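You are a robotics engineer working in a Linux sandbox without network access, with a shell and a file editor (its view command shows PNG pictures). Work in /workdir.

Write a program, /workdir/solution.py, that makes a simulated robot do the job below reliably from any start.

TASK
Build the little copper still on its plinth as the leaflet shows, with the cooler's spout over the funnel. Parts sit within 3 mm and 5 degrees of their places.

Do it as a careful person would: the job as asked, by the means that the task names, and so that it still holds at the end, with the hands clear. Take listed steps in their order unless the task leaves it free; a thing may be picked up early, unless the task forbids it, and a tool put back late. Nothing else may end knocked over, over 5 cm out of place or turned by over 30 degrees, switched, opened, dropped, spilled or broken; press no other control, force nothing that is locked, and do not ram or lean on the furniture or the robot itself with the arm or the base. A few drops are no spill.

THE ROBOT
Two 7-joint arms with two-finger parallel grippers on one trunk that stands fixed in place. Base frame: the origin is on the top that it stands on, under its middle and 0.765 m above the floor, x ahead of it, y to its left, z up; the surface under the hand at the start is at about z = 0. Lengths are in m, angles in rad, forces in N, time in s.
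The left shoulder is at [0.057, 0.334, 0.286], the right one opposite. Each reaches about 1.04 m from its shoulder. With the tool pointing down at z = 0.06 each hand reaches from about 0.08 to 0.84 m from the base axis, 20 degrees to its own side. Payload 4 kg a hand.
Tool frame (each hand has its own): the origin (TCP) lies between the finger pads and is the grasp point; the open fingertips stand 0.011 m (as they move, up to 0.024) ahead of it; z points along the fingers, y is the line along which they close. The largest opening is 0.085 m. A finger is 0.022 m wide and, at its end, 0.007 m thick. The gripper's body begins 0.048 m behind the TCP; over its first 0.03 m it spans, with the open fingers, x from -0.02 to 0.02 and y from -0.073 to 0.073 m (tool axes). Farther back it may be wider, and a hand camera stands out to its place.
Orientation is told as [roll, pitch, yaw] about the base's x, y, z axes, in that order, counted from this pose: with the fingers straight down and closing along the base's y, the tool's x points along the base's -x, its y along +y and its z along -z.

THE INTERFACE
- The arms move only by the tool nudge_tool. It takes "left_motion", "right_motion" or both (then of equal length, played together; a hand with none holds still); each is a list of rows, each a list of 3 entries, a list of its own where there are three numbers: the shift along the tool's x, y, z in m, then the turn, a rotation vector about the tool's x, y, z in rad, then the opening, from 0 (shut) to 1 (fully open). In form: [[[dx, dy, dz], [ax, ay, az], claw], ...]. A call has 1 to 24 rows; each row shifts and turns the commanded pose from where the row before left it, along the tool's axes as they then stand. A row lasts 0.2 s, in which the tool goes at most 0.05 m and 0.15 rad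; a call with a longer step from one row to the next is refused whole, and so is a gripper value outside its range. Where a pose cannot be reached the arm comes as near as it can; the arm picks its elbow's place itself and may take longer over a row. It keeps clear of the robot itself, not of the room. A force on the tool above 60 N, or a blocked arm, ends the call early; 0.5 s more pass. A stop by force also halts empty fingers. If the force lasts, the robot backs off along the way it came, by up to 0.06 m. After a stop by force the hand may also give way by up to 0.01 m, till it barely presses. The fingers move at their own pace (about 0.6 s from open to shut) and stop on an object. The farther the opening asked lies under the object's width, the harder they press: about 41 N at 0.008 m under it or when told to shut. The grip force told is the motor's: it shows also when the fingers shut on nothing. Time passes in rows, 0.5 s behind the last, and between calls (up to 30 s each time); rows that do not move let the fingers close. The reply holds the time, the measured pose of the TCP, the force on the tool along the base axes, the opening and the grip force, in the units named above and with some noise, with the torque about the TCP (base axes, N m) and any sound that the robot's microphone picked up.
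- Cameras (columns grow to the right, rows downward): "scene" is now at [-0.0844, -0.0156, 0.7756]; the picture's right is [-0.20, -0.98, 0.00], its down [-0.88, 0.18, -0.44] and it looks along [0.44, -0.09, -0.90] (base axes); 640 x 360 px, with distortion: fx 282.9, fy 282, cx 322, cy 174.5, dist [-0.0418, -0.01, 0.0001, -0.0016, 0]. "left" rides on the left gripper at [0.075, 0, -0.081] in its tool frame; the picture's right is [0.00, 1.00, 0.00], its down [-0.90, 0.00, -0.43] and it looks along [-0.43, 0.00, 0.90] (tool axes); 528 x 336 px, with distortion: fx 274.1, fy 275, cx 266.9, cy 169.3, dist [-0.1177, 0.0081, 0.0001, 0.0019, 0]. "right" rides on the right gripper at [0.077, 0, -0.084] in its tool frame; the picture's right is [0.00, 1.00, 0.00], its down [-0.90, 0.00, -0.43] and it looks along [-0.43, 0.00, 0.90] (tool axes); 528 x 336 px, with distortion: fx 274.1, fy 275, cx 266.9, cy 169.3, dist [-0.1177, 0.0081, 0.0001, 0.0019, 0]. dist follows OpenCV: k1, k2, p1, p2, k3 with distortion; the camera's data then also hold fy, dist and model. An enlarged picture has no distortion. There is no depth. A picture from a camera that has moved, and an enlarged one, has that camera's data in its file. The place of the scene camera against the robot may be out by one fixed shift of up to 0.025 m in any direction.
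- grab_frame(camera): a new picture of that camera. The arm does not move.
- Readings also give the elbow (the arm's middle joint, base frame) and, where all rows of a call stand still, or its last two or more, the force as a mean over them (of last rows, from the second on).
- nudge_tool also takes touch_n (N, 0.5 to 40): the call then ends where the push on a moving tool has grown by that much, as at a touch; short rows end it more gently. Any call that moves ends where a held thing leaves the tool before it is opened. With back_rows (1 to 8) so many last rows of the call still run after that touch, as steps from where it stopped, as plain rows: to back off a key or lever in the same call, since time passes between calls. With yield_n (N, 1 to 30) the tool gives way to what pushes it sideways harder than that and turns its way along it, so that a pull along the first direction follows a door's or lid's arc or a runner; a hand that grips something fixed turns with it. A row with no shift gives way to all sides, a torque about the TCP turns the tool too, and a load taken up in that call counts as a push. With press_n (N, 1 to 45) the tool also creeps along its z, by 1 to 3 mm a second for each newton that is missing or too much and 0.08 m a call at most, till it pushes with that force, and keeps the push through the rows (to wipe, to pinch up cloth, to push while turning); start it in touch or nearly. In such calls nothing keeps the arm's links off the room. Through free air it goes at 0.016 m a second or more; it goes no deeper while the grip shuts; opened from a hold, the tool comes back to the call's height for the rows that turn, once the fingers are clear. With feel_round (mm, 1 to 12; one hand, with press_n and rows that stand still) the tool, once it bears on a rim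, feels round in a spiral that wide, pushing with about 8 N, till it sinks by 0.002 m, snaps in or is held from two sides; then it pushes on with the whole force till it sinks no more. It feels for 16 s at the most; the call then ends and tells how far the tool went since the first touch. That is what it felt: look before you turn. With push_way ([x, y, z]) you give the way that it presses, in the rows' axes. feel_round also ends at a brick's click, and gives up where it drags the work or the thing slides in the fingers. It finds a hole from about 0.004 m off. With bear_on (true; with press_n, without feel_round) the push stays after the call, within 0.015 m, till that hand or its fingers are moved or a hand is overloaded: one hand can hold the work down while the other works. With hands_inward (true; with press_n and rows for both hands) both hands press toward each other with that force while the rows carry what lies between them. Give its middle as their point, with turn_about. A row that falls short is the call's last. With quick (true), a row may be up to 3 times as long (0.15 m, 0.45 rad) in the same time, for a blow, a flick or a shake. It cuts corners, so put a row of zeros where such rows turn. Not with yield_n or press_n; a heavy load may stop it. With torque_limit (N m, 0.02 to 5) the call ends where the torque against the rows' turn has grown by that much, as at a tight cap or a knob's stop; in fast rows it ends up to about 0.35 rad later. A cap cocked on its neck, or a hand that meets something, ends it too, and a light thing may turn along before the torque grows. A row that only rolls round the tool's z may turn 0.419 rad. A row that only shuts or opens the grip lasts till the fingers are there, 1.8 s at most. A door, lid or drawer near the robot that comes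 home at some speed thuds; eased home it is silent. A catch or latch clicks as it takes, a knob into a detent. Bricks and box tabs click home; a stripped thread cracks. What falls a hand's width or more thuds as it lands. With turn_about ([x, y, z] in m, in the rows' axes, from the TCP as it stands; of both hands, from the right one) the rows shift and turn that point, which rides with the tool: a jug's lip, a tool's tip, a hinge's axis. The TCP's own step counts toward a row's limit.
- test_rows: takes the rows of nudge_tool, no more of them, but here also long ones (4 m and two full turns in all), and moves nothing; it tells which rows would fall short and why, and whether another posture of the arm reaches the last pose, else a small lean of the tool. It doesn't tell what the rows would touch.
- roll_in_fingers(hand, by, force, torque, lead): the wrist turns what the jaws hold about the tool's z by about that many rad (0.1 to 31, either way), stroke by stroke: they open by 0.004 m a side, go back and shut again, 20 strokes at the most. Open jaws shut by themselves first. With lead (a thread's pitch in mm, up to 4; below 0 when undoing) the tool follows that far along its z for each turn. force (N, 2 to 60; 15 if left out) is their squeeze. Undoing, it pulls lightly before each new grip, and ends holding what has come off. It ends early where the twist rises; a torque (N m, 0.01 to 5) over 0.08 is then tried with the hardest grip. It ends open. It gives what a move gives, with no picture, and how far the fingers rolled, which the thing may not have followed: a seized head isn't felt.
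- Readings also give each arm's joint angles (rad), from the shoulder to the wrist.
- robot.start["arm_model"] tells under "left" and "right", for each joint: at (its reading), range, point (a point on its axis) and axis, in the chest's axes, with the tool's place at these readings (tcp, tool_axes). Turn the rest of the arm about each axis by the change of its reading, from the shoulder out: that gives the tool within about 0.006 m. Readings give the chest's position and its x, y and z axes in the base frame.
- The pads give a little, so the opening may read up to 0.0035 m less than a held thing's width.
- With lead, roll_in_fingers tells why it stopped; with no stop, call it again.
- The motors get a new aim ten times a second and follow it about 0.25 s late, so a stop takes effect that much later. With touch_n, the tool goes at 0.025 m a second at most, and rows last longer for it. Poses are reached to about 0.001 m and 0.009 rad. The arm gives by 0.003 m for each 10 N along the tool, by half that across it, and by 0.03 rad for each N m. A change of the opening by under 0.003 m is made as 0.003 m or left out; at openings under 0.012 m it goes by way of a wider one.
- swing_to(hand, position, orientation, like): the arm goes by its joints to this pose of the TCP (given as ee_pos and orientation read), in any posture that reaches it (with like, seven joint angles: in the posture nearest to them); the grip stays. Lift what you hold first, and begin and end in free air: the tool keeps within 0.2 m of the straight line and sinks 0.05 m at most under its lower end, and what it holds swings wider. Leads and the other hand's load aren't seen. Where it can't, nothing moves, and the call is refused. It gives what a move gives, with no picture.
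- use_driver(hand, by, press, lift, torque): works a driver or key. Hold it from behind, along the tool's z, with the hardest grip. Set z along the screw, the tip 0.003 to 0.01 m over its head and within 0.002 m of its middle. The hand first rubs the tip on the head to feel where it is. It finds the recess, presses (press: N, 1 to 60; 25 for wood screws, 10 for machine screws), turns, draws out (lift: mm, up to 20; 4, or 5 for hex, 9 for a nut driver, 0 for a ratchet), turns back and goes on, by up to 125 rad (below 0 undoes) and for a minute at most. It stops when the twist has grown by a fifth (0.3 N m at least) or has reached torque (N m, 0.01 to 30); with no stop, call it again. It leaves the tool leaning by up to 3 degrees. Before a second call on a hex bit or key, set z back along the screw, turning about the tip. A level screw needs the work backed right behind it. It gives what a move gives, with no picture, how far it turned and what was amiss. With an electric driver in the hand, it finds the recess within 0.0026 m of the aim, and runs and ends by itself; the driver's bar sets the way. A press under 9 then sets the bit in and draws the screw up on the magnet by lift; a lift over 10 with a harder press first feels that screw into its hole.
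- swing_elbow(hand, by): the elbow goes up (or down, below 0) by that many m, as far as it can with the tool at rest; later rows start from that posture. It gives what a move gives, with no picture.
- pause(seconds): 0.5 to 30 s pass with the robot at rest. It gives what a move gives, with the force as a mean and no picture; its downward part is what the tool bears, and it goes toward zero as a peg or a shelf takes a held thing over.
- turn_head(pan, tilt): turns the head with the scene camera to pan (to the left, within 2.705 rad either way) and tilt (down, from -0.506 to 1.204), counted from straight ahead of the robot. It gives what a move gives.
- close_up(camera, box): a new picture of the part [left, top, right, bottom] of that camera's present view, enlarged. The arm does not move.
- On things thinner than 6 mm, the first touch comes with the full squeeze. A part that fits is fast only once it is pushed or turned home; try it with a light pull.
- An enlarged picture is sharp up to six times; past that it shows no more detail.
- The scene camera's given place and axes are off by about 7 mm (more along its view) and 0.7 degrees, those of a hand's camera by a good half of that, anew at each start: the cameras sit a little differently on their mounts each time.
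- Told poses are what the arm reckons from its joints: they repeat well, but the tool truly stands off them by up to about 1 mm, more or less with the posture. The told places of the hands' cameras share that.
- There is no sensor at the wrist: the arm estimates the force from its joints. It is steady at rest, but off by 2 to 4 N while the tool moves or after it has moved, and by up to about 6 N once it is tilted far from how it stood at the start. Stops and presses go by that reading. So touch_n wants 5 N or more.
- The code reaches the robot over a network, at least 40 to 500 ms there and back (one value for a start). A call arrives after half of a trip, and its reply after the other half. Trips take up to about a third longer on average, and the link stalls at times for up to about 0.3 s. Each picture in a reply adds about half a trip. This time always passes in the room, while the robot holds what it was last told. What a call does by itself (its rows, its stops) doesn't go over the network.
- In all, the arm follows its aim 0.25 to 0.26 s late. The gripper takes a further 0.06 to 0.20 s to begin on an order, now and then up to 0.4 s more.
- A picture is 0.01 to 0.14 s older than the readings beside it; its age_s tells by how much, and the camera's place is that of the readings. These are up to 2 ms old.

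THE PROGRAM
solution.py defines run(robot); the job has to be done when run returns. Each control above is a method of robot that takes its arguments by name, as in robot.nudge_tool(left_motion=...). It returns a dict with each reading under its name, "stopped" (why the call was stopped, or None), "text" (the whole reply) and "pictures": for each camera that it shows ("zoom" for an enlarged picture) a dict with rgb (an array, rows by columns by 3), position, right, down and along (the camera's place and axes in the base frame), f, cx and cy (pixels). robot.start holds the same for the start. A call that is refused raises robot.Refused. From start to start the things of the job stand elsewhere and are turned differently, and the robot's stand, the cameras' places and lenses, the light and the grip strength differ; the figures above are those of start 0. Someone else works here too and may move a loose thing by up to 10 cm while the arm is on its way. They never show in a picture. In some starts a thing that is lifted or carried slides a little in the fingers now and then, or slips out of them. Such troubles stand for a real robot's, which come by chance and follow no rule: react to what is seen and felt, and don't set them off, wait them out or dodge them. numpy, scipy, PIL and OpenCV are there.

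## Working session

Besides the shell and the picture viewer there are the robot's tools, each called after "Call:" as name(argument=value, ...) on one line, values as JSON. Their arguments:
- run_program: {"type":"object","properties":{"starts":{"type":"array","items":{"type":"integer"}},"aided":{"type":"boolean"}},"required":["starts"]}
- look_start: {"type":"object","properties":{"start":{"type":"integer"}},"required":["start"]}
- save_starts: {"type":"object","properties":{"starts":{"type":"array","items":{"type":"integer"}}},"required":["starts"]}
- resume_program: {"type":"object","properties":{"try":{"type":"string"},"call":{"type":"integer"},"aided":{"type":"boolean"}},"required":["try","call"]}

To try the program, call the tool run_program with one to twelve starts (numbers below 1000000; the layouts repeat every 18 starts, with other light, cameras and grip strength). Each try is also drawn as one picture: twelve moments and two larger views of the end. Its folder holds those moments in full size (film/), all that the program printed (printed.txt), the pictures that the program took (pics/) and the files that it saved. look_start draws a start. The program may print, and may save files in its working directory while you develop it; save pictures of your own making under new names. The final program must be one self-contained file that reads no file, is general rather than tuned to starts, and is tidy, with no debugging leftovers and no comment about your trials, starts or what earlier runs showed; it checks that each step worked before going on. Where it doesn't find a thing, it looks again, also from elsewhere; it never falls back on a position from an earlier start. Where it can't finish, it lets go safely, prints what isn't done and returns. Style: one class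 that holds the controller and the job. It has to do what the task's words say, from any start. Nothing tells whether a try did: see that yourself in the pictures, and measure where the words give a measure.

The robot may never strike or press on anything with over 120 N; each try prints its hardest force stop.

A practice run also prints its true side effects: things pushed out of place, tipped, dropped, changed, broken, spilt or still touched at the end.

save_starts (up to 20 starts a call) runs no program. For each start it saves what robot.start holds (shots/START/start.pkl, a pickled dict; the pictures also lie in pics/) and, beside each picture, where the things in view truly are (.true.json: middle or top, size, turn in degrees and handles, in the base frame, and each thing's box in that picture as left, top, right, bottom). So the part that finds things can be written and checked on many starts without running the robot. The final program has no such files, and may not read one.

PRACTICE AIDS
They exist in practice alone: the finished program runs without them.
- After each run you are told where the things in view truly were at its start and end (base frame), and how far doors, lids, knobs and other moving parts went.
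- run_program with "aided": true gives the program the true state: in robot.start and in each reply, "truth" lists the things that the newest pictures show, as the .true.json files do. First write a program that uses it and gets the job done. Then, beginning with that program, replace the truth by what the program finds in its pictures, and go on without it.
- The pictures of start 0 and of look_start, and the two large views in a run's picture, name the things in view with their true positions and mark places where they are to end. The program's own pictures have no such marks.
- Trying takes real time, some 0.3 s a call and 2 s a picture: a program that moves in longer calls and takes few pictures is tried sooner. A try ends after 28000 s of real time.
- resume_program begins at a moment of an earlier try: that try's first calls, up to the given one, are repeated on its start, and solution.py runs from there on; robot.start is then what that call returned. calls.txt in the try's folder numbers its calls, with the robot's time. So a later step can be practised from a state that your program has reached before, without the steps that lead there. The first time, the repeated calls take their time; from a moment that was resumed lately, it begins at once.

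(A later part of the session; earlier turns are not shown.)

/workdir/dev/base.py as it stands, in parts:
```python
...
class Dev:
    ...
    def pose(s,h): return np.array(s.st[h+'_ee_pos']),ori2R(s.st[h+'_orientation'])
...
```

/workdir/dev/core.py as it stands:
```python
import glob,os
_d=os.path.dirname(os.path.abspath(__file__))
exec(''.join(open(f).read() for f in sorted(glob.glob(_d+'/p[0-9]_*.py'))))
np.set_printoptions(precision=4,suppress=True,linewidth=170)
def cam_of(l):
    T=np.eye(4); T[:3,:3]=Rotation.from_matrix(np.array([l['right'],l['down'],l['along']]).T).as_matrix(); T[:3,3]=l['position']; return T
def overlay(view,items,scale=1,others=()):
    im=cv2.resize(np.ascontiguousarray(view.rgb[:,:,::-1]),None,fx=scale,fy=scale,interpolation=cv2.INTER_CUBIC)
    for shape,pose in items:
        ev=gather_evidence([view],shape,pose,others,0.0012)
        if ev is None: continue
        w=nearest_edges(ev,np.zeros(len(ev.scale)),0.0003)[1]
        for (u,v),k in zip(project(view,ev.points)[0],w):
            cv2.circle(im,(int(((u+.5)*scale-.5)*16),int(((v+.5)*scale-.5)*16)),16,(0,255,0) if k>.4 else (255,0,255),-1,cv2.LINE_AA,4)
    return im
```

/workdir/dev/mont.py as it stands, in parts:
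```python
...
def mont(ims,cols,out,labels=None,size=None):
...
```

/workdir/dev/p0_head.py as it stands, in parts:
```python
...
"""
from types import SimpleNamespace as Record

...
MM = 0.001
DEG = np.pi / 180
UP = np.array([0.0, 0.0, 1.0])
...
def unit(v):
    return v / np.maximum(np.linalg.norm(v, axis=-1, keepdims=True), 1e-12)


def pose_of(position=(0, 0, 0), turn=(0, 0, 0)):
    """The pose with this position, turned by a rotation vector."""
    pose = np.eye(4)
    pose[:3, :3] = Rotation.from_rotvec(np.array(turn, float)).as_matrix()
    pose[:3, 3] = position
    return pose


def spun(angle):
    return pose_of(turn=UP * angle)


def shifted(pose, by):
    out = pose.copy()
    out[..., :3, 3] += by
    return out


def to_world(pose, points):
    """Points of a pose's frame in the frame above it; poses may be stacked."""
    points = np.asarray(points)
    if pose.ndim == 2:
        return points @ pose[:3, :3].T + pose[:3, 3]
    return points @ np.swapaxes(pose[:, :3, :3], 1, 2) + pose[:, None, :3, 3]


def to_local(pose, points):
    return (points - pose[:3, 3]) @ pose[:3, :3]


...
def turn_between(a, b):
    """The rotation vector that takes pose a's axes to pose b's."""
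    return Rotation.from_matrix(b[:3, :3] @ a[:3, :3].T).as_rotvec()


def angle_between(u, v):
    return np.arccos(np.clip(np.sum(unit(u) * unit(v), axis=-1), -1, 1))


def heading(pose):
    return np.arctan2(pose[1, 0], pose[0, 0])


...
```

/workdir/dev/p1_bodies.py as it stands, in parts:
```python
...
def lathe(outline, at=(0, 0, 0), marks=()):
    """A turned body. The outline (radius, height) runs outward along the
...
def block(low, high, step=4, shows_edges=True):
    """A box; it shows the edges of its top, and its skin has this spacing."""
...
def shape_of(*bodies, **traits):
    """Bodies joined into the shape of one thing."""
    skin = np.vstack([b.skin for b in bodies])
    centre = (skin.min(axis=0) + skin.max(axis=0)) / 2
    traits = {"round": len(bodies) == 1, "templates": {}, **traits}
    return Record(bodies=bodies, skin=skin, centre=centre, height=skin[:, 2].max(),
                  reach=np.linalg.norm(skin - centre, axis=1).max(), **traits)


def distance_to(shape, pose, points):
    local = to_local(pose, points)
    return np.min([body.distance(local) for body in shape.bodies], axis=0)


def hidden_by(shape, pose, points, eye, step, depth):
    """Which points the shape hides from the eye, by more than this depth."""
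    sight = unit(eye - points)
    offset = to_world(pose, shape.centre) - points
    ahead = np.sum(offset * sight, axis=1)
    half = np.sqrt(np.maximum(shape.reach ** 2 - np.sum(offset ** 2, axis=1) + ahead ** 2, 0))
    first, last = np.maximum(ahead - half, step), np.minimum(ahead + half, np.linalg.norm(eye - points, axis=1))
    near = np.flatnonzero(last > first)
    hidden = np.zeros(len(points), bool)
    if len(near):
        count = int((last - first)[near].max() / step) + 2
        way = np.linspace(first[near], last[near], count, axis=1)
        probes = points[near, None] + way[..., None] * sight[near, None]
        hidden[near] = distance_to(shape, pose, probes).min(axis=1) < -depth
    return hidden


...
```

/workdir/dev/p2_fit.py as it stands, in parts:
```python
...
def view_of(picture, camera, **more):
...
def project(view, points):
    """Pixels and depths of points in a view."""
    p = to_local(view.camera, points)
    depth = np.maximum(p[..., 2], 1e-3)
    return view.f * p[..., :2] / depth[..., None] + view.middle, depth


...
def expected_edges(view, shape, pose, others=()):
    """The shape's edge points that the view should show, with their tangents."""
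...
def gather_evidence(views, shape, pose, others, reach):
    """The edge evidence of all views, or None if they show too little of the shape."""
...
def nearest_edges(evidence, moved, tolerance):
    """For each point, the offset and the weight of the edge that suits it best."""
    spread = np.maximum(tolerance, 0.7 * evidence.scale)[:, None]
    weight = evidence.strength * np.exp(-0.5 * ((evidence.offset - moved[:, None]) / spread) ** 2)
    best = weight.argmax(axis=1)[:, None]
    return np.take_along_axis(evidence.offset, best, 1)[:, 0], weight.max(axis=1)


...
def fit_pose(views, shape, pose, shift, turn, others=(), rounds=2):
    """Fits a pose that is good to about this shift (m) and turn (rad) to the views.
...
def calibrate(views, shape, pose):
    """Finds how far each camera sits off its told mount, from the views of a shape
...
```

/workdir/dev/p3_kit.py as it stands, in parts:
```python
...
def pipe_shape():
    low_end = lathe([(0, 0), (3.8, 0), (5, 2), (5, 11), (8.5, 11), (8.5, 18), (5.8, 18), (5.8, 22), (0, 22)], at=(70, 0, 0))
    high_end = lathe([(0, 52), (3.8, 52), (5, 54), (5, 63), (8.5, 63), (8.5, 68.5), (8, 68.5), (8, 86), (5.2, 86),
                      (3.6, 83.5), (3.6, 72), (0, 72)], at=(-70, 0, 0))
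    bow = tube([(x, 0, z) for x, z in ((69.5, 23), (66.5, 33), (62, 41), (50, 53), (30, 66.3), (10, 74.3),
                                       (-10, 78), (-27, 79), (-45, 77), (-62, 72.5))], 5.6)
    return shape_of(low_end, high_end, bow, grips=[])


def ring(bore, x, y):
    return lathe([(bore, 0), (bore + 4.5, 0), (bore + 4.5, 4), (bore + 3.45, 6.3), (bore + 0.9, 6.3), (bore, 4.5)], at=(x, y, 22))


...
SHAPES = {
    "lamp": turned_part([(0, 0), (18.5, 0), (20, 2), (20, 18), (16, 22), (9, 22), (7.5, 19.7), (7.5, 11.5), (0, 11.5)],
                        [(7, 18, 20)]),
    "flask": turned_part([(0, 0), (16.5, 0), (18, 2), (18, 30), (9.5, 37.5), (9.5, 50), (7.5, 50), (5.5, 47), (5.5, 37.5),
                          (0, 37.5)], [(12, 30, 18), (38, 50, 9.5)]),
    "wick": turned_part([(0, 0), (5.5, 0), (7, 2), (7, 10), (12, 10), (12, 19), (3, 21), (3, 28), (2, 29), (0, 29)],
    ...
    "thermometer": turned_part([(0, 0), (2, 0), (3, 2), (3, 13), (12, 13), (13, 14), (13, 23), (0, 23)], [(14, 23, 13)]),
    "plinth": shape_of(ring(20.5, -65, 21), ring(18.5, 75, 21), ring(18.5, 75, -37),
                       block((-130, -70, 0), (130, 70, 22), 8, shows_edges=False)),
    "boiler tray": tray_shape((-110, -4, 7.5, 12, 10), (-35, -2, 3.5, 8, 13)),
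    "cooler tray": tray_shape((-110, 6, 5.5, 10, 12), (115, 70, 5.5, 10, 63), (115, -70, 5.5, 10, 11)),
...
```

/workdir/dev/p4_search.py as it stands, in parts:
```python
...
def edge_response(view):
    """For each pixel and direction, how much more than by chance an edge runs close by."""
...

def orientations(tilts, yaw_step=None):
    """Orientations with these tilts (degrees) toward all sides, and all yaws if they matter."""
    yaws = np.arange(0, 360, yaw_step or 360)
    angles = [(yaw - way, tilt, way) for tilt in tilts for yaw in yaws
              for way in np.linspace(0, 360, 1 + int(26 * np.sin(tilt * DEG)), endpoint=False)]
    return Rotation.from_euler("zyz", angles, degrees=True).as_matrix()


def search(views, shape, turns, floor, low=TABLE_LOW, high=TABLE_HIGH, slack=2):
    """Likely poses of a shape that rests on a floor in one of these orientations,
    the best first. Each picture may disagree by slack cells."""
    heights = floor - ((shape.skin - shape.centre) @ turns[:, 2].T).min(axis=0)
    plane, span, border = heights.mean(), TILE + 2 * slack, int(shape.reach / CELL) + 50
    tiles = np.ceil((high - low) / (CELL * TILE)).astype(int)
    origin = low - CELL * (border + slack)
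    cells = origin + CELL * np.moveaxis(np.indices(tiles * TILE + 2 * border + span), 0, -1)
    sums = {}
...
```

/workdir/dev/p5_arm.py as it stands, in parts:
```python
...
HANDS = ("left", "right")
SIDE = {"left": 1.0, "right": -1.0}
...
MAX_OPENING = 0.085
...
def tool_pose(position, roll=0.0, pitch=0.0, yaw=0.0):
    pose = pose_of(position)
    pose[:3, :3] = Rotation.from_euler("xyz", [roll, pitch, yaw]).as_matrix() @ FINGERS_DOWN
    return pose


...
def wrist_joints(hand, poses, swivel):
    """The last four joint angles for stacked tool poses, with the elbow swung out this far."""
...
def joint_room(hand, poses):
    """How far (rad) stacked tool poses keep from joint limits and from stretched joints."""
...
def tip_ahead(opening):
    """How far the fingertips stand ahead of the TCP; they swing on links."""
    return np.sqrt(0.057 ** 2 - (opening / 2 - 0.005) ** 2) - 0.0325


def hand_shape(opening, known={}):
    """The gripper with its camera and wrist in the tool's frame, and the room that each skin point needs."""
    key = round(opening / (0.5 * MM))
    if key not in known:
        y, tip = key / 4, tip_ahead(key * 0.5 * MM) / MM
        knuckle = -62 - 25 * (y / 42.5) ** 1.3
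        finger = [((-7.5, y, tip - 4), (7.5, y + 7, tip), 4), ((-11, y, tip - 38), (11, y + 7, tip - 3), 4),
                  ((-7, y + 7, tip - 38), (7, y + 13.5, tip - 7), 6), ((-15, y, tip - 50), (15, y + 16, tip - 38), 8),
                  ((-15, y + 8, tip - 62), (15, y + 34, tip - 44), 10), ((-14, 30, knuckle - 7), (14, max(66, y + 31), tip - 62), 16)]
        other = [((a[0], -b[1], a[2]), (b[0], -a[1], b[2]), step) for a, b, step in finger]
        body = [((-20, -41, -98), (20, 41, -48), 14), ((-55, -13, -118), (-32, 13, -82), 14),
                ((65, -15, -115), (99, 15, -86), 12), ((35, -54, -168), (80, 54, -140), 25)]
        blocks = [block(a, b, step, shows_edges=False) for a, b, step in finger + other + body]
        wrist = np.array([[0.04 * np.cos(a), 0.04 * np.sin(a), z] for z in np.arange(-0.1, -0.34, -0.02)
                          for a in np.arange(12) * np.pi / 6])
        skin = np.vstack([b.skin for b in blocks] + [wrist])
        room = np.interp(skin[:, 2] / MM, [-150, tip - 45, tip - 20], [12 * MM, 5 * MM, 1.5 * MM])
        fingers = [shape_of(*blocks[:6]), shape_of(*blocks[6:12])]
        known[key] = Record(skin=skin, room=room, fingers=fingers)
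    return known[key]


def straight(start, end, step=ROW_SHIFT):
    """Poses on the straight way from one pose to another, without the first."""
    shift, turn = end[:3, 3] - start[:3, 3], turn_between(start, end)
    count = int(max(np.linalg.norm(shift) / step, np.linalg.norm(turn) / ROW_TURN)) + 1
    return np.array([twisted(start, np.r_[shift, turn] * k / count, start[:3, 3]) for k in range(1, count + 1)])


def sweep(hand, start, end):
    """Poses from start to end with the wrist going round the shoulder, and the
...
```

View /workdir/runs/009_start4/film.png

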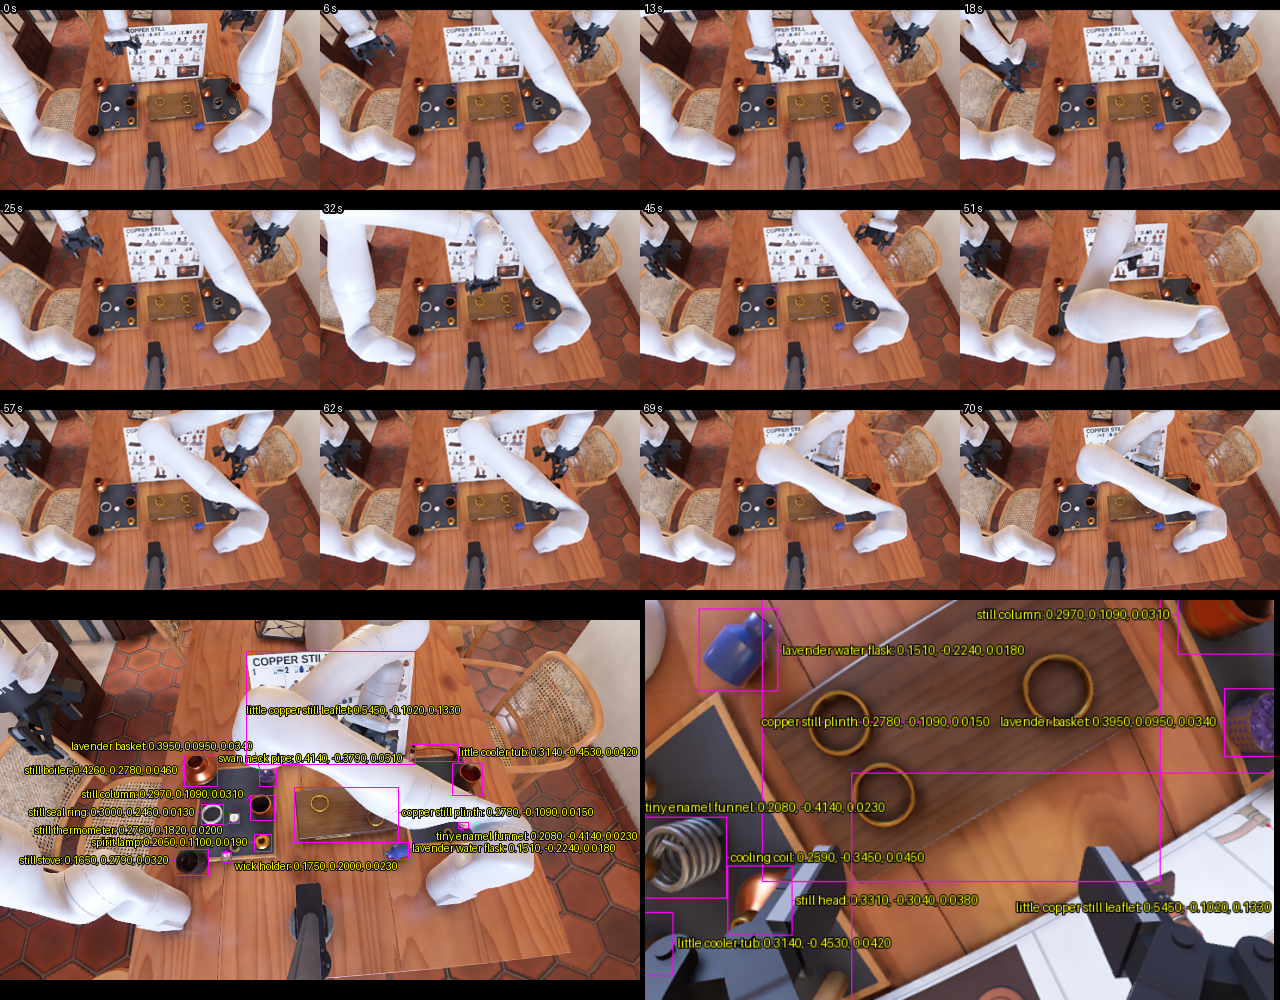

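```bash
cd /workdir && cat >> dev/p4_search.py <<'E'


def distinct(shape, guesses, count):
    """The first few guesses that differ in place or in direction."""
    kept = []
    for guess in guesses:
        if all(np.linalg.norm(to_world(guess.pose, shape.centre) - to_world(k.pose, shape.centre)) > 0.012
               or angle_between(guess.pose[:3, 2], k.pose[:3, 2]) > 30 * DEG for k in kept):
            kept.append(guess)
        if len(kept) == count or guess.score < 0.6 * guesses[0].score:
            break
    return kept


def strike_out(view, shape, pose):
    """Keeps later searches off the edges that a known thing accounts for."""
    mask = np.zeros(view.size[::-1], np.uint8)
    points = to_world(pose, shape.skin) if shape.grips else expected_edges(view, shape, pose)[0]
    pixels, depth = project(view, points)
    for pixel, radius in zip(np.clip(pixels, -1000, 2000).astype(int).tolist(), 3.5 * MM * view.f / depth):
        cv2.circle(mask, pixel, int(min(radius, 20) + 1), 1, -1)
    edge_response(view)[:, mask > 0] = 0


def best_yaw(views, shape, pose):
    """The pose spun about its own axis to where the spout or the winding is seen."""
    def support(yaw):
        evidence = gather_evidence(views, shape, pose @ spun(yaw), (), 2 * MM)
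        return nearest_edges(evidence, 0 * evidence.scale, 0.8 * MM)[1].mean() if evidence else 0

    return pose @ spun(max(np.arange(0, 360, 6) * DEG, key=support))
E
sed -i 's/traits = {"round": len(bodies) == 1, "templates": {}, \*\*traits}/traits = {"round": len(bodies) == 1, "templates": {}, "grips": [], **traits}/' dev/p1_bodies.py
sed -i 's/return shape_of(low_end, high_end, bow, grips=\[\])/return shape_of(low_end, high_end, bow, grips=[(-10, 10, 5.6)])/' dev/p3_kit.py
cat > dev/idtest.py <<'E'
import sys; sys.path.insert(0,'dev')
from core import *; from mont import mont; import pickle,time,glob,os
NAMES=dict(zip("lamp wick stove boiler seal column basket head flask funnel pedestal tub coil pipe thermometer plinth".split(),"spirit lamp,wick holder,still stove,still boiler,still seal ring,still column,lavender basket,still head,lavender water flask,tiny enamel funnel,cooler pedestal,little cooler tub,cooling coil,swan neck pipe,still thermometer,copper still plinth".split(',')))
def load(s):
    D=pickle.load(open(sorted(glob.glob(f'runs/00[89]_start{s}/log.pkl'))[-1],'rb')); L=D['log']
    T={t['name']:t for l in L for t in l['truth']}; T={k:T.get(v) for k,v in NAMES.items()}
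    return D,[view_of(l,cam_of(l),hand=l['hand']) for l in L],T
def bbox_mid(sh,P):
    p=to_world(P,sh.skin); return (p.min(0)+p.max(0))/2
if __name__=='__main__':
  for s in map(int,sys.argv[1:]):
    D,V,T=load(s); t0=time.time()
    g=search(V[:7],SHAPES['plinth'],orientations([0],4),0,np.array([.18,-.2]),np.array([.42,.2]),slack=4)
    c,P,tr=calibrate(V,SHAPES['plinth'],g[0].pose)
    print('==',s,'plinth %.2f %.2f'%(g[0].score,g[9].score),g[0].pose[:2,3],P[:3,3]*1000,'%.1f'%(heading(P)/DEG),T['plinth']['centre'],T['plinth']['yaw'],'trust %.1f'%tr,'%.0fs'%(time.time()-t0))
    for h in c: print('    ',c[h][:3,3]*1000,turn_between(np.eye(4),c[h])*1000)
    poses={'plinth':P}
    for n,lo,hi,turns in (('boiler tray',(.22,.1),(.4,.44),None),('cooler tray',(.22,-.44),(.4,-.1),None),('leaflet',(.48,-.2),(.68,.2),None)):
        turns=Rotation.from_euler('z',np.arange(-21,22,1.5)[:,None],degrees=True).as_matrix(); t0=time.time()
        g=search(V,SHAPES[n],turns,0,np.array(lo),np.array(hi)); r=fit_pose(V,SHAPES[n],g[0].pose,[.003,.003,.0003],[.001,.001,.02]); poses[n]=r.pose
        print('    ',n,'%.2f %.2f'%(g[0].score,r.support),r.pose[:3,3],'%.1f'%(heading(r.pose)/DEG),'%.0fs'%(time.time()-t0))
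    pickle.dump((c,poses),open(f'/tmp/cal{s}.pkl','wb'))
E
export OMP_NUM_THREADS=1 OPENBLAS_NUM_THREADS=1; (python3 dev/idtest.py 2 3 4 5 7 8 > /tmp/o1 2>&1 &  python3 dev/idtest.py 9 11 12 13 14 15 > /tmp/o2 2>&1; wait); cat /tmp/o1 /tmp/o2
```

```text
== 2 plinth 0.29 0.23 [0.274 0.002] [275.9682   2.8673  -0.0292] -91.1 [0.275, 0.004, 0.015] -91.0 trust 11.4 20s
     [ 2.6366  1.0409 -4.7109] [-1.6703  4.3635 -0.3009]
     [ 6.2818  0.7953 -8.3498] [ 4.0083 -4.0375 -0.5679]
     boiler tray 0.23 0.50 [ 0.3107  0.2824 -0.0005] -1.1 13s
     cooler tray 0.26 0.56 [ 0.2998 -0.2783 -0.0001] -1.0 20s
     leaflet 0.30 0.73 [ 0.4489 -0.0025  0.0001] -0.1 4s
== 3 plinth 0.25 0.22 [ 0.274 -0.052] [276.115  -46.1564  -0.0085] -91.0 [0.275, -0.046, 0.015] -91.0 trust 12.2 10s
     [ 0.6953 -7.051  -2.1397] [ 0.631  -9.1902 -4.0934]
     [ 1.5068 -2.5337 -5.546 ] [-7.4712  0.0963 -4.1978]
     boiler tray 0.30 0.56 [ 0.3106  0.2333 -0.0004] -1.1 6s
     cooler tray 0.26 0.56 [ 0.3002 -0.3272 -0.0002] -1.1 5s
     leaflet 0.28 0.75 [ 0.4493 -0.0518  0.    ] -0.1 2s
== 4 plinth 0.24 0.19 [ 0.282 -0.108] [ 278.4277 -108.8467   -0.0064] -88.7 [0.278, -0.109, 0.015] -89.0 trust 6.8 10s
     [-0.7854 -0.1295  2.1379] [ 7.6731 -8.3564  0.3515]
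     [0.7787 5.7359 3.7638] [-3.089   4.8447 -1.2026]
     boiler tray 0.22 0.51 [ 0.3108  0.1836 -0.0003] -1.3 5s
     cooler tray 0.28 0.58 [ 0.2989 -0.3781  0.0002] -1.2 5s
     leaflet 0.27 0.79 [ 0.4491 -0.0926  0.    ] -0.2 2s
== 5 plinth 0.39 0.28 [0.276 0.018] [277.2248  18.1896  -0.0553] -84.0 [0.277, 0.019, 0.015] -84.0 trust 11.1 10s
     [-0.3441 -2.4308  0.8955] [-9.7264 -4.1755  3.6706]
     [ 0.7971  3.045  -4.7943] [ 8.4118  6.1276 -3.5682]
     boiler tray 0.33 0.63 [ 0.3148  0.3013 -0.0005] -0.5 6s
     cooler tray 0.27 0.61 [ 0.2989 -0.278  -0.0005] -1.0 5s
     leaflet 0.26 0.75 [0.456  0.0178 0.    ] 0.6 2s
== 7 plinth 0.20 0.18 [ 0.242 -0.074] [240.7782 -71.5789  -0.0038] -128.2 [0.275, -0.096, 0.015] -91.0 trust 3.0 9s
     [0.0747 5.723  9.7187] [-6.8485  2.8183  3.7935]
     [ 1.4366  0.1012 -7.3424] [-0.173   2.6394 -1.0497]
     boiler tray 0.31 0.46 [0.3109 0.1826 0.0001] -1.4 6s
     cooler tray 0.26 0.35 [ 0.2978 -0.3783 -0.0003] -1.4 5s
     leaflet 0.29 0.56 [ 0.4485 -0.1029  0.0001] -0.4 2s
== 8 plinth 0.33 0.27 [0.27  0.054] [273.1445  60.0039   0.0365] -97.2 [0.274, 0.06, 0.015] -97.0 trust 10.4 10s
     [-1.0718 -3.7369  0.9542] [ 1.7924 -0.5294 -5.8521]
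     [ 2.8358 -9.8296  2.6743] [-1.1859 -7.6898 -2.3431]
     boiler tray 0.28 0.51 [ 0.3251  0.3327 -0.0003] -0.2 6s
     cooler tray 0.27 0.55 [ 0.2975 -0.2265 -0.0003] -1.2 5s
     leaflet 0.24 0.38 [0.4774 0.0485 0.    ] 1.6 2s
== 9 plinth 0.23 0.19 [ 0.274 -0.098] [276.4188 -96.6486   0.028 ] -91.1 [0.275, -0.096, 0.015] -91.0 trust 9.7 20s
     [-3.9714 -2.5975 -0.2707] [-8.7425 -6.348  -2.1363]
     [-2.9938  3.871   0.2798] [-0.5093  1.54    3.8665]
     boiler tray 0.21 0.38 [ 0.3242  0.1908 -0.0001] 5.7 14s
     cooler tray 0.28 0.67 [ 0.3006 -0.3777 -0.0002] -1.1 21s
     leaflet 0.26 0.70 [ 0.495  -0.0757 -0.    ] 6.6 4s
== 11 plinth 0.37 0.23 [0.302 0.006] [303.6563   2.3256  -0.0262] 71.6 [0.304, 0.002, 0.015] 71.0 trust 11.7 10s
     [-3.5863  2.8095 -2.0817] [-5.6111  0.1575  0.6313]
     [-2.0246 -2.4433  2.8402] [-0.8306 -3.2061  0.133 ]
     boiler tray 0.32 0.65 [ 0.3304  0.2807 -0.0002] -2.3 5s
     cooler tray 0.22 0.50 [ 0.2991 -0.2731 -0.0002] 1.2 5s
     leaflet 0.26 0.70 [0.4628 0.0023 0.    ] -1.3 2s
== 12 plinth 0.31 0.26 [0.27  0.016] [268.8741  15.0428  -0.0352] -86.7 [0.268, 0.015, 0.015] -87.0 trust 11.1 9s
     [-1.2511 -0.5921  4.2424] [-4.9772 -4.7605  3.5627]
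     [-5.3843  0.9177  4.7088] [ 5.1176  0.6325 -3.3796]
     boiler tray 0.32 0.71 [ 0.311   0.2833 -0.0004] -1.2 5s
     cooler tray 0.22 0.42 [ 0.2994 -0.2763 -0.0002] -1.0 5s
     leaflet 0.27 0.81 [ 0.4488 -0.0013 -0.0001] -0.2 2s
== 13 plinth 0.35 0.25 [0.274 0.054] [275.8003  53.6905  -0.0525] -91.2 [0.275, 0.054, 0.015] -91.0 trust 11.6 10s
     [ 0.1312  1.7234 -7.2024] [-1.1656  5.0326  7.4725]
     [-4.1886  2.4174 -6.9818] [ 2.8602 -1.2689 -4.7025]
     boiler tray 0.28 0.58 [ 0.3109  0.3326 -0.0006] -1.2 6s
     cooler tray 0.24 0.51 [ 0.2986 -0.2217 -0.0002] 1.1 6s
     leaflet 0.27 0.73 [ 0.4489  0.048  -0.0001] -0.1 2s
== 14 plinth 0.29 0.24 [0.234 0.052] [236.2916  52.5465  -0.0029] -143.0 [0.281, 0.01, 0.015] -90.0 trust 3.9 9s
     [-1.3756  1.307   7.2748] [ 1.2016 -2.5379 -5.3923]
     [ 1.6558  4.8136 -9.7322] [-3.6863  0.1716  7.3186]
     boiler tray 0.29 0.42 [0.3293 0.2966 0.0002] 3.3 6s
     cooler tray 0.24 0.46 [ 0.2975 -0.2773  0.0008] -1.2 5s
     leaflet 0.24 0.57 [0.4851 0.0913 0.    ] 4.3 2s
== 15 plinth 0.28 0.21 [0.324 0.002] [327.3438   0.3195  -0.0383] -104.7 [0.327, 0.001, 0.015] -105.0 trust 11.4 10s
     [ 2.5742 -2.6878 -6.5563] [3.6299 7.3747 2.8034]
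     [-1.6981  1.8007 -5.5378] [-4.1537 -1.2509 -3.5925]
     boiler tray 0.18 0.49 [ 0.3102  0.2833 -0.0005] -1.3 5s
     cooler tray 0.28 0.61 [ 0.2985 -0.2772 -0.0005] -1.2 6s
     leaflet 0.29 0.82 [ 0.448  -0.0019  0.    ] -0.2 3s
```

```bash
cd /workdir && cat > /tmp/v.py <<'E'
import sys; sys.path.insert(0,'dev')
from idtest import *
ims=[]
for s,idx in ((7,(2,6,5,9)),(14,(2,6,5,9)),(8,(0,2,5,15)),(9,(0,3,5,4))):
    D,V,T=load(s); c,poses=pickle.load(open(f'/tmp/cal{s}.pkl','rb'))
    for i in idx:
        v=V[i]; v.camera=v.camera@c[v.hand]; ims.append(overlay(v,[(SHAPES[n],p) for n,p in poses.items()]))
mont(ims,4,'/tmp/a.png',size=.9)
E
python3 /tmp/v.py
```

```text
(no output)
```

View /tmp/a.png

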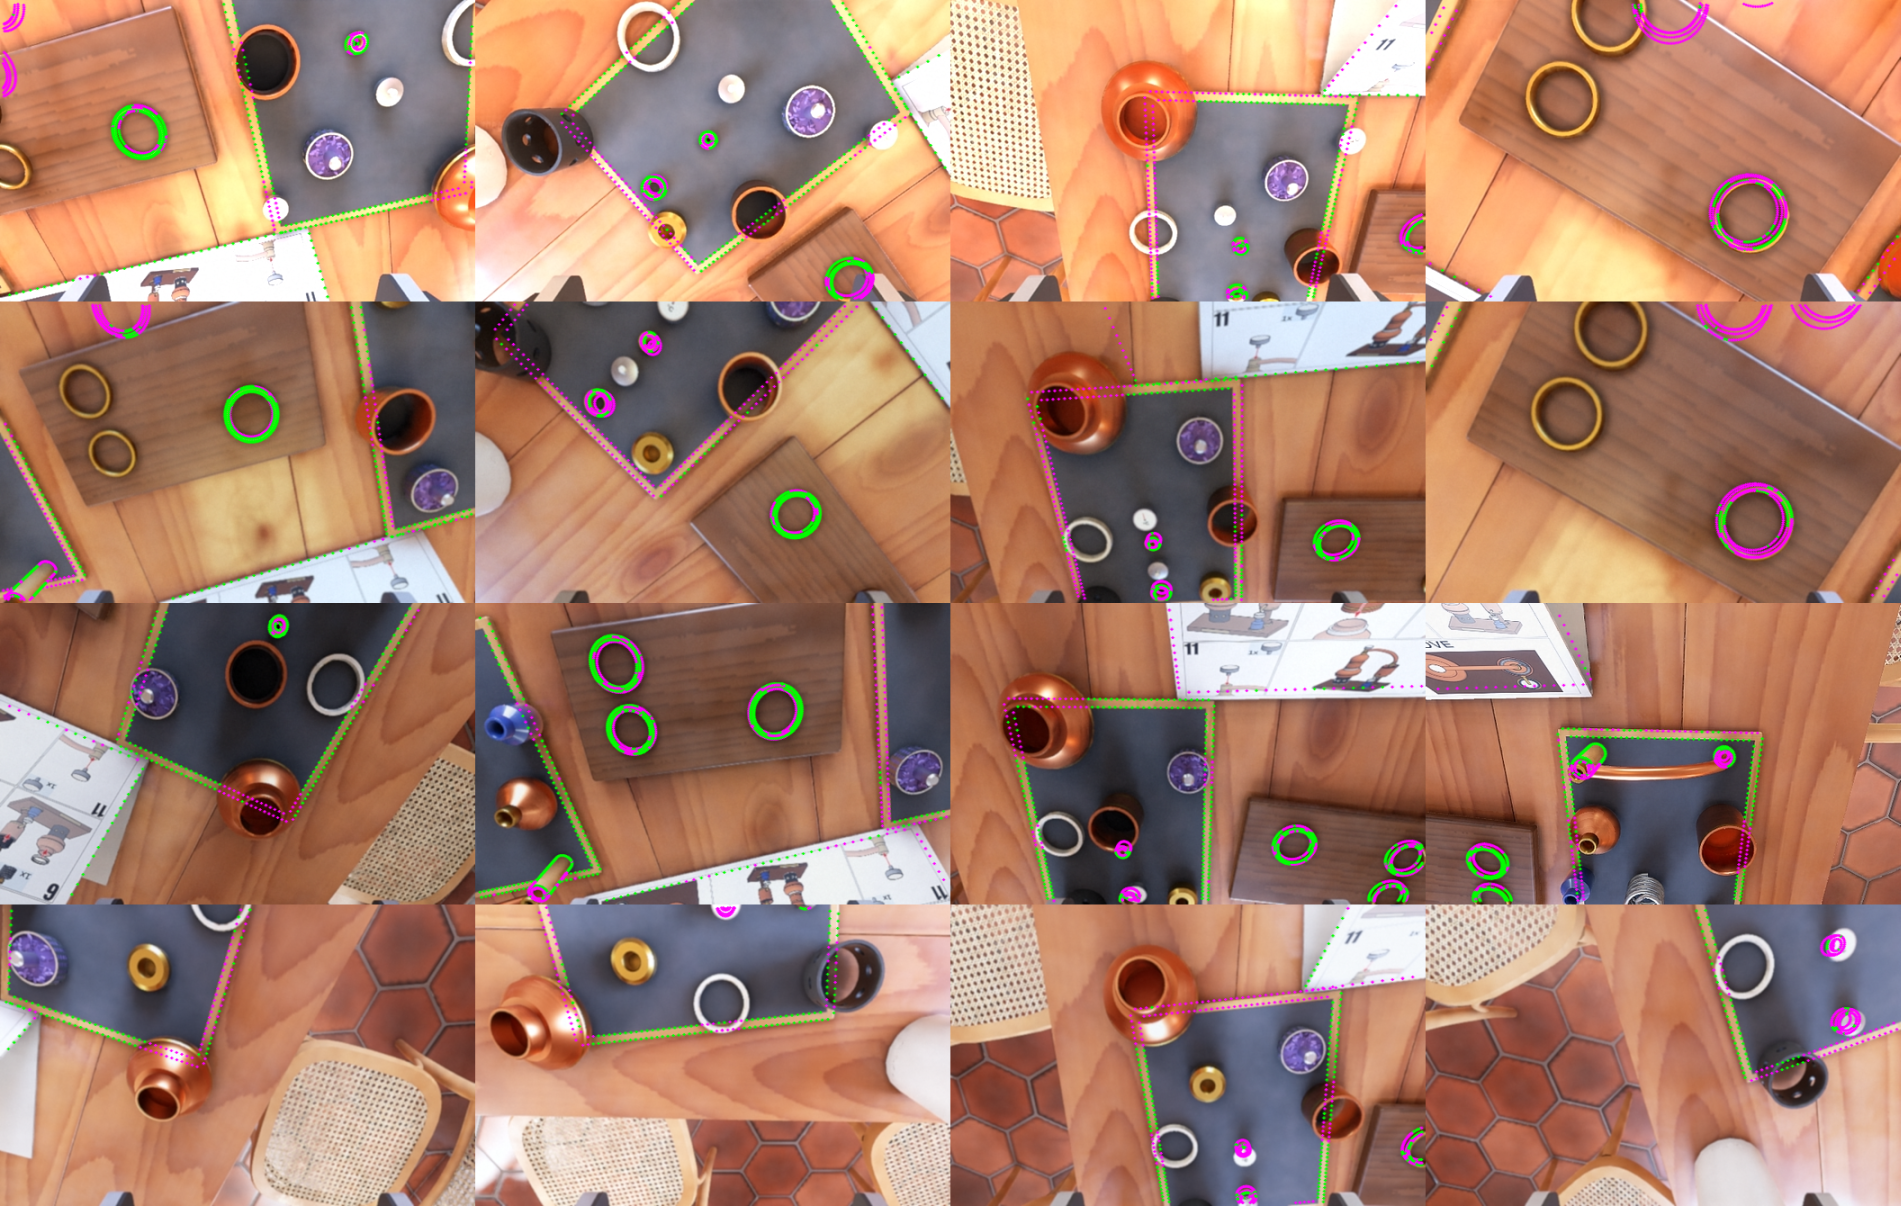

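```bash
cd /workdir && python3 - <<'E'
s=open('dev/p1_bodies.py').read()
s=s.replace('''    centre = (skin.min(axis=0) + skin.max(axis=0)) / 2
''','''    low, high = skin.min(axis=0), skin.max(axis=0)
    centre = (low + high) / 2
''').replace("Record(bodies=bodies, skin=skin, centre=centre, height=skin[:, 2].max(),","Record(bodies=bodies, skin=skin, low=low, high=high, centre=centre,")
s=s.replace('''    sight = unit(eye - points)
    offset = to_world(pose, shape.centre) - points
    ahead = np.sum(offset * sight, axis=1)
    half = np.sqrt(np.maximum(shape.reach ** 2 - np.sum(offset ** 2, axis=1) + ahead ** 2, 0))
    first, last = np.maximum(ahead - half, step), np.minimum(ahead + half, np.linalg.norm(eye - points, axis=1))
''','''    points, eye = to_local(pose, points), to_local(pose, eye)
    sight = unit(eye - points) + 1e-9
    walls = (shape.low + depth - points) / sight, (shape.high - depth - points) / sight
    first = np.maximum(np.minimum(*walls).max(axis=1), step)
    last = np.minimum(np.maximum(*walls).min(axis=1), np.linalg.norm(eye - points, axis=1))
''').replace("hidden[near] = distance_to(shape, pose, probes).min(axis=1) < -depth","hidden[near] = distance_to(shape, probes).min(axis=1) < -depth")
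s=s.replace('''def distance_to(shape, pose, points):
    local = to_local(pose, points)
    return np.min([body.distance(local) for body in shape.bodies], axis=0)''','''def distance_to(shape, points):
    return np.min([body.distance(points) for body in shape.bodies], axis=0)''')
open('dev/p1_bodies.py','w').write(s)

s=open('dev/p3_kit.py').read()
s=s.replace("grips=[(-10, 10, 5.6)])","grips=[(-11, 11, 5.6)],\n                    grip_frame=pose_of((-8 * MM, 0, 77.3 * MM), (0, 99 * DEG, 0)))")
s=s.replace('''    "plinth": shape_of(ring(20.5, -65, 21), ring(18.5, 75, 21), ring(18.5, 75, -37),
                       block((-130, -70, 0), (130, 70, 22), 8, shows_edges=False)),
''','''    "plinth": plinth_shape(outlined=False),
''')
s=s.replace('''def ring(bore, x, y):
    return lathe([(bore, 0), (bore + 4.5, 0), (bore + 4.5, 4), (bore + 3.45, 6.3), (bore + 0.9, 6.3), (bore, 4.5)], at=(x, y, 22))
''','''def plinth_shape(outlined):
    rings = [lathe([(r, 0), (r + 4.5, 0), (r + 4.5, 4), (r + 3.45, 6.3), (r + 0.9, 6.3), (r, 4.5)], at=(x, y, 22))
             for r, x, y in ((20.5, -65, 21), (18.5, 75, 21), (18.5, 75, -37))]
    return shape_of(*rings, block((-130, -70, 0), (130, 70, 22), 1.5 if outlined else 10, shows_edges=outlined))
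''')
s+='''FURNITURE = {  # where to look for its centre
    "boiler tray": ((0.2, 0.08), (0.42, 0.46)),
    "cooler tray": ((0.2, -0.46), (0.42, -0.08)),
    "leaflet": ((0.46, -0.22), (0.7, 0.22)),
}

# The parts in the leaflet's order: how far each slides in, then the things that
# take it, each with a point of its own and the point of the part that meets it.
FOOT = (0, 0, 0)
SEATS = {
    "lamp": (7, ("plinth", (-65, 21, 22), FOOT)),
    "flask": (7, ("plinth", (75, -37, 22), FOOT)),
    "wick": (10, ("lamp", (0, 0, 22), (0, 0, 10))),
    "funnel": (12, ("flask", (0, 0, 50), (0, 0, 12))),
    "stove": (41, ("plinth", (-65, 21, 22), FOOT)),
    "pedestal": (7, ("plinth", (75, 21, 22), FOOT)),
    "boiler": (7, ("stove", (0, 0, 53), (0, 0, 7))),
    "tub": (7, ("pedestal", (0, 0, 80), (0, 0, 7))),
    "seal": (18, ("boiler", (0, 0, 57.5), FOOT)),
    "coil": (57, ("tub", (0, 0, 10), FOOT)),
    "column": (9, ("boiler", (0, 0, 66.5), FOOT)),
    "basket": (38, ("column", (0, 0, 8.5), FOOT)),
    "head": (7, ("column", (0, 0, 46), (0, 0, 7))),
    "pipe": (11, ("head", (0, 0, 59), (-70, 0, 63)), ("coil", (0, 0, 74), (70, 0, 11))),
    "thermometer": (13, ("pipe", (-70, 0, 86), (0, 0, 13))),
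}
'''
open('dev/p3_kit.py','w').write(s)

s=open('dev/p4_search.py').read()
a=s.index('def orientations'); b=s.index('def search(')
s=s[:a]+'''def tilted(tilts):
    """Orientations with these tilts (degrees) toward all sides."""
    angles = [(tilt, way) for tilt in tilts for way in np.linspace(0, 360, 1 + int(26 * np.sin(tilt * DEG)), endpoint=False)]
    return Rotation.from_euler("yz", angles, degrees=True).as_matrix()


def turned(yaws, pitches=(0,), rolls=(0,)):
    """Orientations with all these angles (degrees)."""
    return Rotation.from_euler("xyz", list(product(rolls, pitches, yaws)), degrees=True).as_matrix()


def likely_turns(name, fallen):
    if name == "pipe":
        return turned(range(0, 360, 8), (-12, 0, 12), (-90, -65, 65, 90)) if fallen else turned(range(0, 360, 5))
    return tilted(range(0, 181, 15) if fallen else (0, 13, 26))


'''+s[b:]
open('dev/p4_search.py','w').write(s)
s=open('dev/p0_head.py').read()
s=s.replace("from types import","from collections import Counter\nfrom functools import cache\nfrom itertools import product\nfrom types import")
open('dev/p0_head.py','w').write(s)

s=open('dev/p5_arm.py').read()
a=s.index('def hand_shape'); b=s.index('def straight')
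s=s[:a]+'''@cache
def hand_shape(opening):
    """The gripper with its camera and wrist in the tool's frame, and the room that each skin point needs."""
    y, tip = opening / 2 / MM, tip_ahead(opening) / MM
    knuckle = -62 - 25 * (y / 42.5) ** 1.3
    finger = [((-7.5, y, tip - 4), (7.5, y + 7, tip), 4), ((-11, y, tip - 38), (11, y + 7, tip - 3), 6),
              ((-7, y + 7, tip - 38), (7, y + 13.5, tip - 7), 8), ((-15, y, tip - 50), (15, y + 16, tip - 38), 11),
              ((-15, y + 8, tip - 62), (15, y + 34, tip - 44), 14), ((-14, 30, knuckle - 7), (14, max(66, y + 31), tip - 62), 20)]
    other = [((a[0], -b[1], a[2]), (b[0], -a[1], b[2]), step) for a, b, step in finger]
    body = [((-20, -41, -98), (20, 41, -48), 17), ((-55, -13, -118), (-32, 13, -82), 20),
            ((65, -15, -115), (99, 15, -86), 16), ((35, -54, -168), (80, 54, -140), 30)]
    blocks = [block(a, b, step, shows_edges=False) for a, b, step in finger + other + body]
    wrist = [[0.042 * np.cos(a), 0.042 * np.sin(a), z] for z in np.arange(-0.1, -0.37, -0.025) for a in np.arange(10) * np.pi / 5]
    skin = np.vstack([b.skin for b in blocks] + [wrist])
    room = np.interp(skin[:, 2] / MM, [-150, tip - 45, tip - 15], [12 * MM, 5 * MM, 1.5 * MM])
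    return Record(skin=skin, room=room, fingers=[shape_of(*blocks[:6]), shape_of(*blocks[6:12]), shape_of(blocks[12])])


'''+s[b:]
open('dev/p5_arm.py','w').write(s)
E
cat > dev/p6_plan.py <<'E'

# ---------------------------------------------------------------- planning

HOME = tool_pose((0.33, 0.42, 0.34), yaw=90 * DEG)
HOME_JOINTS = [-0.6, 0.15, -0.35, 1.85, 0.05, 1.3, 1.8]
PILLAR = shape_of(lathe([(0, 0), (55, 0), (55, 700), (0, 700)]))
PILLARS = [(PILLAR, pose_of(foot)) for foot in ((0.06, 0.33, 0), (0.06, -0.33, 0), (-0.03, 0, 0))]
IDLE_HAND = shape_of(block((-60, -80, -340), (100, 80, 15), 40))
STAND_OFF, SPARE, RELEASE_SPARE, COMFORT = 0.07, (16 * MM, 9 * MM), 8 * MM, 8 * MM


def gaps_to(obstacles, points, room):
    """For stacked sets of points, how much more than their room they keep from each obstacle."""
    low, high = points.min(axis=(0, 1)), points.max(axis=(0, 1))
    gaps = np.ones((len(obstacles), len(points)))
    for gap, (shape, pose) in zip(gaps, obstacles):
        centre = to_world(pose, shape.centre)
        if np.linalg.norm(centre - np.clip(centre, low, high)) < shape.reach + 0.03:
            local = to_local(pose, points)
            near = np.all(np.abs(local - shape.centre) < shape.high - shape.centre + 0.03, axis=-1)
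            distance = np.ones(near.shape)
            distance[near] = distance_to(shape, local[near])
            gap[:] = (distance - room).min(axis=1)
    return gaps


def crowding(poses, skin, room, obstacles):
    """A cost for stacked poses of a skin that grows as it nears the table or a
    thing, and is infinite where it lacks its room."""
    points = to_world(poses, skin)
    gaps = np.vstack([(points[..., 2] - room).min(axis=1), gaps_to(obstacles, points, room)])
    return np.where(gaps < 0, np.inf, np.maximum(1 - gaps / COMFORT, 0) ** 2).sum(axis=0)


def crowding_along(poses, opening, ways, lengths, obstacles, cost):
    """Adds to a cost the worst crowding of the hand as it draws away from each pose."""
    hand, worst = hand_shape(opening), np.zeros(len(poses))
    for length in lengths:
        left = np.isfinite(cost + worst)
        if left.any():
            there = shifted(poses, ways * length)[left]
            worst[left] = np.maximum(worst[left], crowding(there, hand.skin, hand.room, obstacles))
    return cost + worst


def posture_cost(hand, poses, way, length):
    """A cost for tool poses that lean or that come near the arm's limits, there or further along a way."""
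    room = np.minimum(joint_room(hand, poses), joint_room(hand, shifted(poses, way * length)))
    lean = angle_between(poses[:, :3, 2], -UP)
    return np.where((room > 0.08) & (lean < 100 * DEG), 0.8 * (lean / (45 * DEG)) ** 1.5 + 2 * np.maximum(0.35 - room, 0), np.inf)


@cache
def grips_of(name):
    """The ways to hold a part. Each has tool poses in the part's frame, spun
    about the held cylinder, with costs that favour a long line of contact."""
    shape, grips = SHAPES[name], []
    spins = getattr(shape, "grip_frame", np.eye(4)) @ np.array([spun(a) for a in np.arange(0, 360, 15) * DEG])
    for rank, (foot, top, radius) in enumerate(np.array(shape.grips) * MM):
        heights = np.linspace(top - 4.5 * MM, foot + 4.5 * MM, 1 + int((top - foot) / (14 * MM)))
        line, width = UP * np.linspace(foot, top, 40)[:, None], 2 * radius
        tip = tip_ahead(width)
        for height, depth, lean in product(heights, (2.7, 4.5, 7.5, 11), range(-135, 136, 15)):
            base = tool_pose(UP * height, pitch=lean * DEG) @ pose_of(UP * (depth * MM - tip))
            x, _, z = to_local(base, line).T
            contact = (top - foot) * np.mean((np.abs(x) < 10.5 * MM) & (z < tip) & (z > tip - 35 * MM))
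            if contact < 6 * MM or (depth < 4 and lean and top - foot > 10 * MM):
                continue
            poses = spins @ base
            trial = poses[:1] if shape.round else poses
            gaps = [gaps_to([(shape, np.eye(4))], to_world(shifted(trial, -trial[:, :3, 2] * back), hand.skin), hand.room * share)
                    for hand, share, back in [(hand_shape(width + 3 * MM), 0.2, 0)]
                    + [(hand_shape(width + SPARE[1]), 0.6, back) for back in np.arange(0, STAND_OFF, 0.01)]]
            cost = 0.3 * rank + 0.6 * max(1 - contact / (16 * MM), 0) + 0.06 * max(7.5 - depth, 0)
            cost = np.where(np.min(gaps, axis=(0, 1)) > 0, cost, np.inf) * np.ones(len(poses))
            if np.isfinite(cost).any():
                grips.append(Record(poses=poses, width=width, cost=cost))
    return grips


def way_out(shape, pose, parts):
    """The direction in which a part comes free of the others: straight up, unless one overhangs it."""
    def scraping(way):
        points = to_world(np.array([shifted(pose, way * length) for length in np.arange(4, 70, 6) * MM]), shape.skin)
        return np.maximum(-gaps_to(parts, points, 0.5 * MM).min(axis=1), 0).sum() + 5 * MM * (1 - way[2]) ** 0.5

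    return min(tilted((0, 25, 50))[:, :, 2], key=scraping)


def plan_carry(name, pose, goals, rise, obstacles):
    """The best hand and grip to take a part from its pose to one of the goals,
    onto which it is lowered by rise; None if there is none."""
    shape = SHAPES[name]
    way = way_out(shape, pose, [(s, p) for s, p in obstacles if s.grips])
    pairing = 0 if shape.round else np.where(np.eye(24), 0, np.inf)
    options = []
    for hand, grip in product([h for h in HANDS if SIDE[h] * pose[1, 3] > -0.1], grips_of(name)):
        picks = pose @ grip.poses
        taking = grip.cost + posture_cost(hand, picks, -picks[:, :3, 2], STAND_OFF) + (SIDE[hand] * pose[1, 3] < 0) * 0.3
        for goal in goals if np.isfinite(taking).any() else ():
            places = goal @ grip.poses
            spin = [wrist_joints(hand, poses, 0)[3] for poses in (picks, places)]
            between = pairing + 0.05 * np.abs(spin[0][:, None] - spin[1]) + 0.02 * np.abs(spin[1])
            putting = posture_cost(hand, places, UP, rise + 0.05)
            options.append(((taking[:, None] + between + putting).min(), hand, grip, goal, taking, between, putting))

    best = Record(cost=np.inf)
    for bound, hand, grip, goal, taking, between, putting in sorted(options, key=lambda option: option[0]):
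        if bound >= best.cost - 0.05:
            break
        picks, places = pose @ grip.poses, goal @ grip.poses
        putting = np.where((taking[:, None] + between + putting).min(axis=0) < best.cost, putting, np.inf)
        putting = crowding_along(places, grip.width, UP, np.linspace(0, rise, 4), obstacles, putting)
        putting = crowding_along(places, grip.width + RELEASE_SPARE, -places[:, :3, 2], (0, 0.015, 0.035, STAND_OFF), obstacles, putting)
        taking = np.where((taking[:, None] + between + putting).min(axis=1) < best.cost, taking, np.inf)
        taking = crowding_along(picks, grip.width, way, (0, 0.012, 0.03, 0.05), obstacles, taking)
        for rank, spare in enumerate(SPARE):
            opening = min(grip.width + spare, MAX_OPENING)
            total = between + putting + 0.4 * rank + crowding_along(
                picks, opening, -picks[:, :3, 2], (0, 0.01, 0.022, 0.036, 0.052, STAND_OFF), obstacles, taking)[:, None]
            if total.min() < best.cost:
                i, j = np.unravel_index(total.argmin(), total.shape)
                best = Record(cost=total.min(), name=name, hand=hand, width=grip.width, opening=opening, way=way, rise=rise,
                              grip=grip.poses[i], goal=goal, place=places[j])
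    return best if np.isfinite(best.cost) else None


def plan_route(hand, start, end, opening, load, obstacles):
    """The lowest free path between two tool poses: up, across and down. The
    load holds points of a carried part in the tool's frame. None if there is none."""
    shape = hand_shape(opening)
    skin, room = np.vstack([shape.skin, load]), np.r_[shape.room + 5 * MM, np.full(len(load), 9 * MM)]
    for height in np.arange(min(start[2, 3], end[2, 3]), 0.56, 0.02):
        first, last = (shifted(pose, UP * max(height - pose[2, 3], 0)) for pose in (start, end))
        if np.isinf(crowding(np.array([first, last]), skin, room, obstacles)).any():
            continue
        up, across, down = straight(start, first), sweep(hand, first, last), straight(last, end)
        fine = np.concatenate([straight(a, b, 0.015) for a, b in zip([first, *across], across)])
        ends = np.concatenate([straight(first, start, 0.015), straight(last, end, 0.015)])
        if (joint_room(hand, across).min() > min(0, joint_room(hand, start[None])[0] - 0.05)
                and np.isfinite(crowding(fine, skin, room, obstacles)).all()
                and np.isfinite(crowding(ends, shape.skin, 0.5 * shape.room, obstacles)).all()):
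            return [*([*up, first] if height > start[2, 3] else []), *across, *([last, *down] if height > end[2, 3] else [])]
    return None
E
cat > /tmp/v.py <<'E'
import sys; sys.path.insert(0,'dev')
from core import *; import time
print(len(hand_shape(0.04).skin),{n:len(s.skin) for n,s in SHAPES.items()})
for n in SEATS:
    t0=time.time(); g=grips_of(n); print(n,len(g),'%.1f'%(time.time()-t0),sorted({int(round(np.degrees(angle_between(x.poses[0,:3,2],-UP)))) for x in g}))
E
python3 /tmp/v.py
```

```text
792 {'lamp': 368, 'flask': 428, 'wick': 192, 'funnel': 320, 'stove': 980, 'pedestal': 852, 'boiler': 1852, 'tub': 1356, 'seal': 384, 'coil': 652, 'column': 816, 'basket': 488, 'head': 1060, 'pipe': 476, 'thermometer': 164, 'plinth': 1944, 'boiler tray': 7552, 'cooler tray': 7756, 'leaflet': 3072}
lamp 58 0.1 [0, 15, 30, 45, 60, 75, 90, 105, 120, 135]
flask 127 0.3 [0, 15, 30, 45, 60, 75, 90, 105, 120, 135]
wick 76 0.1 [0, 15, 30, 45, 60, 75, 90, 105, 120, 135]
funnel 76 0.2 [0, 15, 30, 45, 60, 75, 90, 105, 120, 135]
stove 174 0.3 [0, 15, 30, 45, 60, 75, 90, 105, 120, 135]
pedestal 82 0.4 [0, 15, 30, 45, 60, 75, 90, 105, 120, 135]
boiler 20 0.2 [0, 15, 30, 45, 60]
tub 170 5.0 [0, 15, 30, 45, 60, 75, 90, 105, 120, 135]
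seal 76 0.2 [0, 15, 30, 45, 60, 75, 90, 105, 120, 135]
coil 46 1.8 [0, 15, 30, 45, 60, 75, 90, 105]
column 174 0.3 [0, 15, 30, 45, 60, 75, 90, 105, 120, 135]
basket 44 0.2 [0, 15, 30, 45, 60, 75, 90, 105]
head 15 0.1 [0, 15, 30, 45, 60]
pipe 109 4.1 [6, 9, 21, 24, 36, 39, 54, 69, 84, 99, 114, 126, 129, 141, 144, 156, 159, 171, 174]
thermometer 76 0.1 [0, 15, 30, 45, 60, 75, 90, 105, 120, 135]
```

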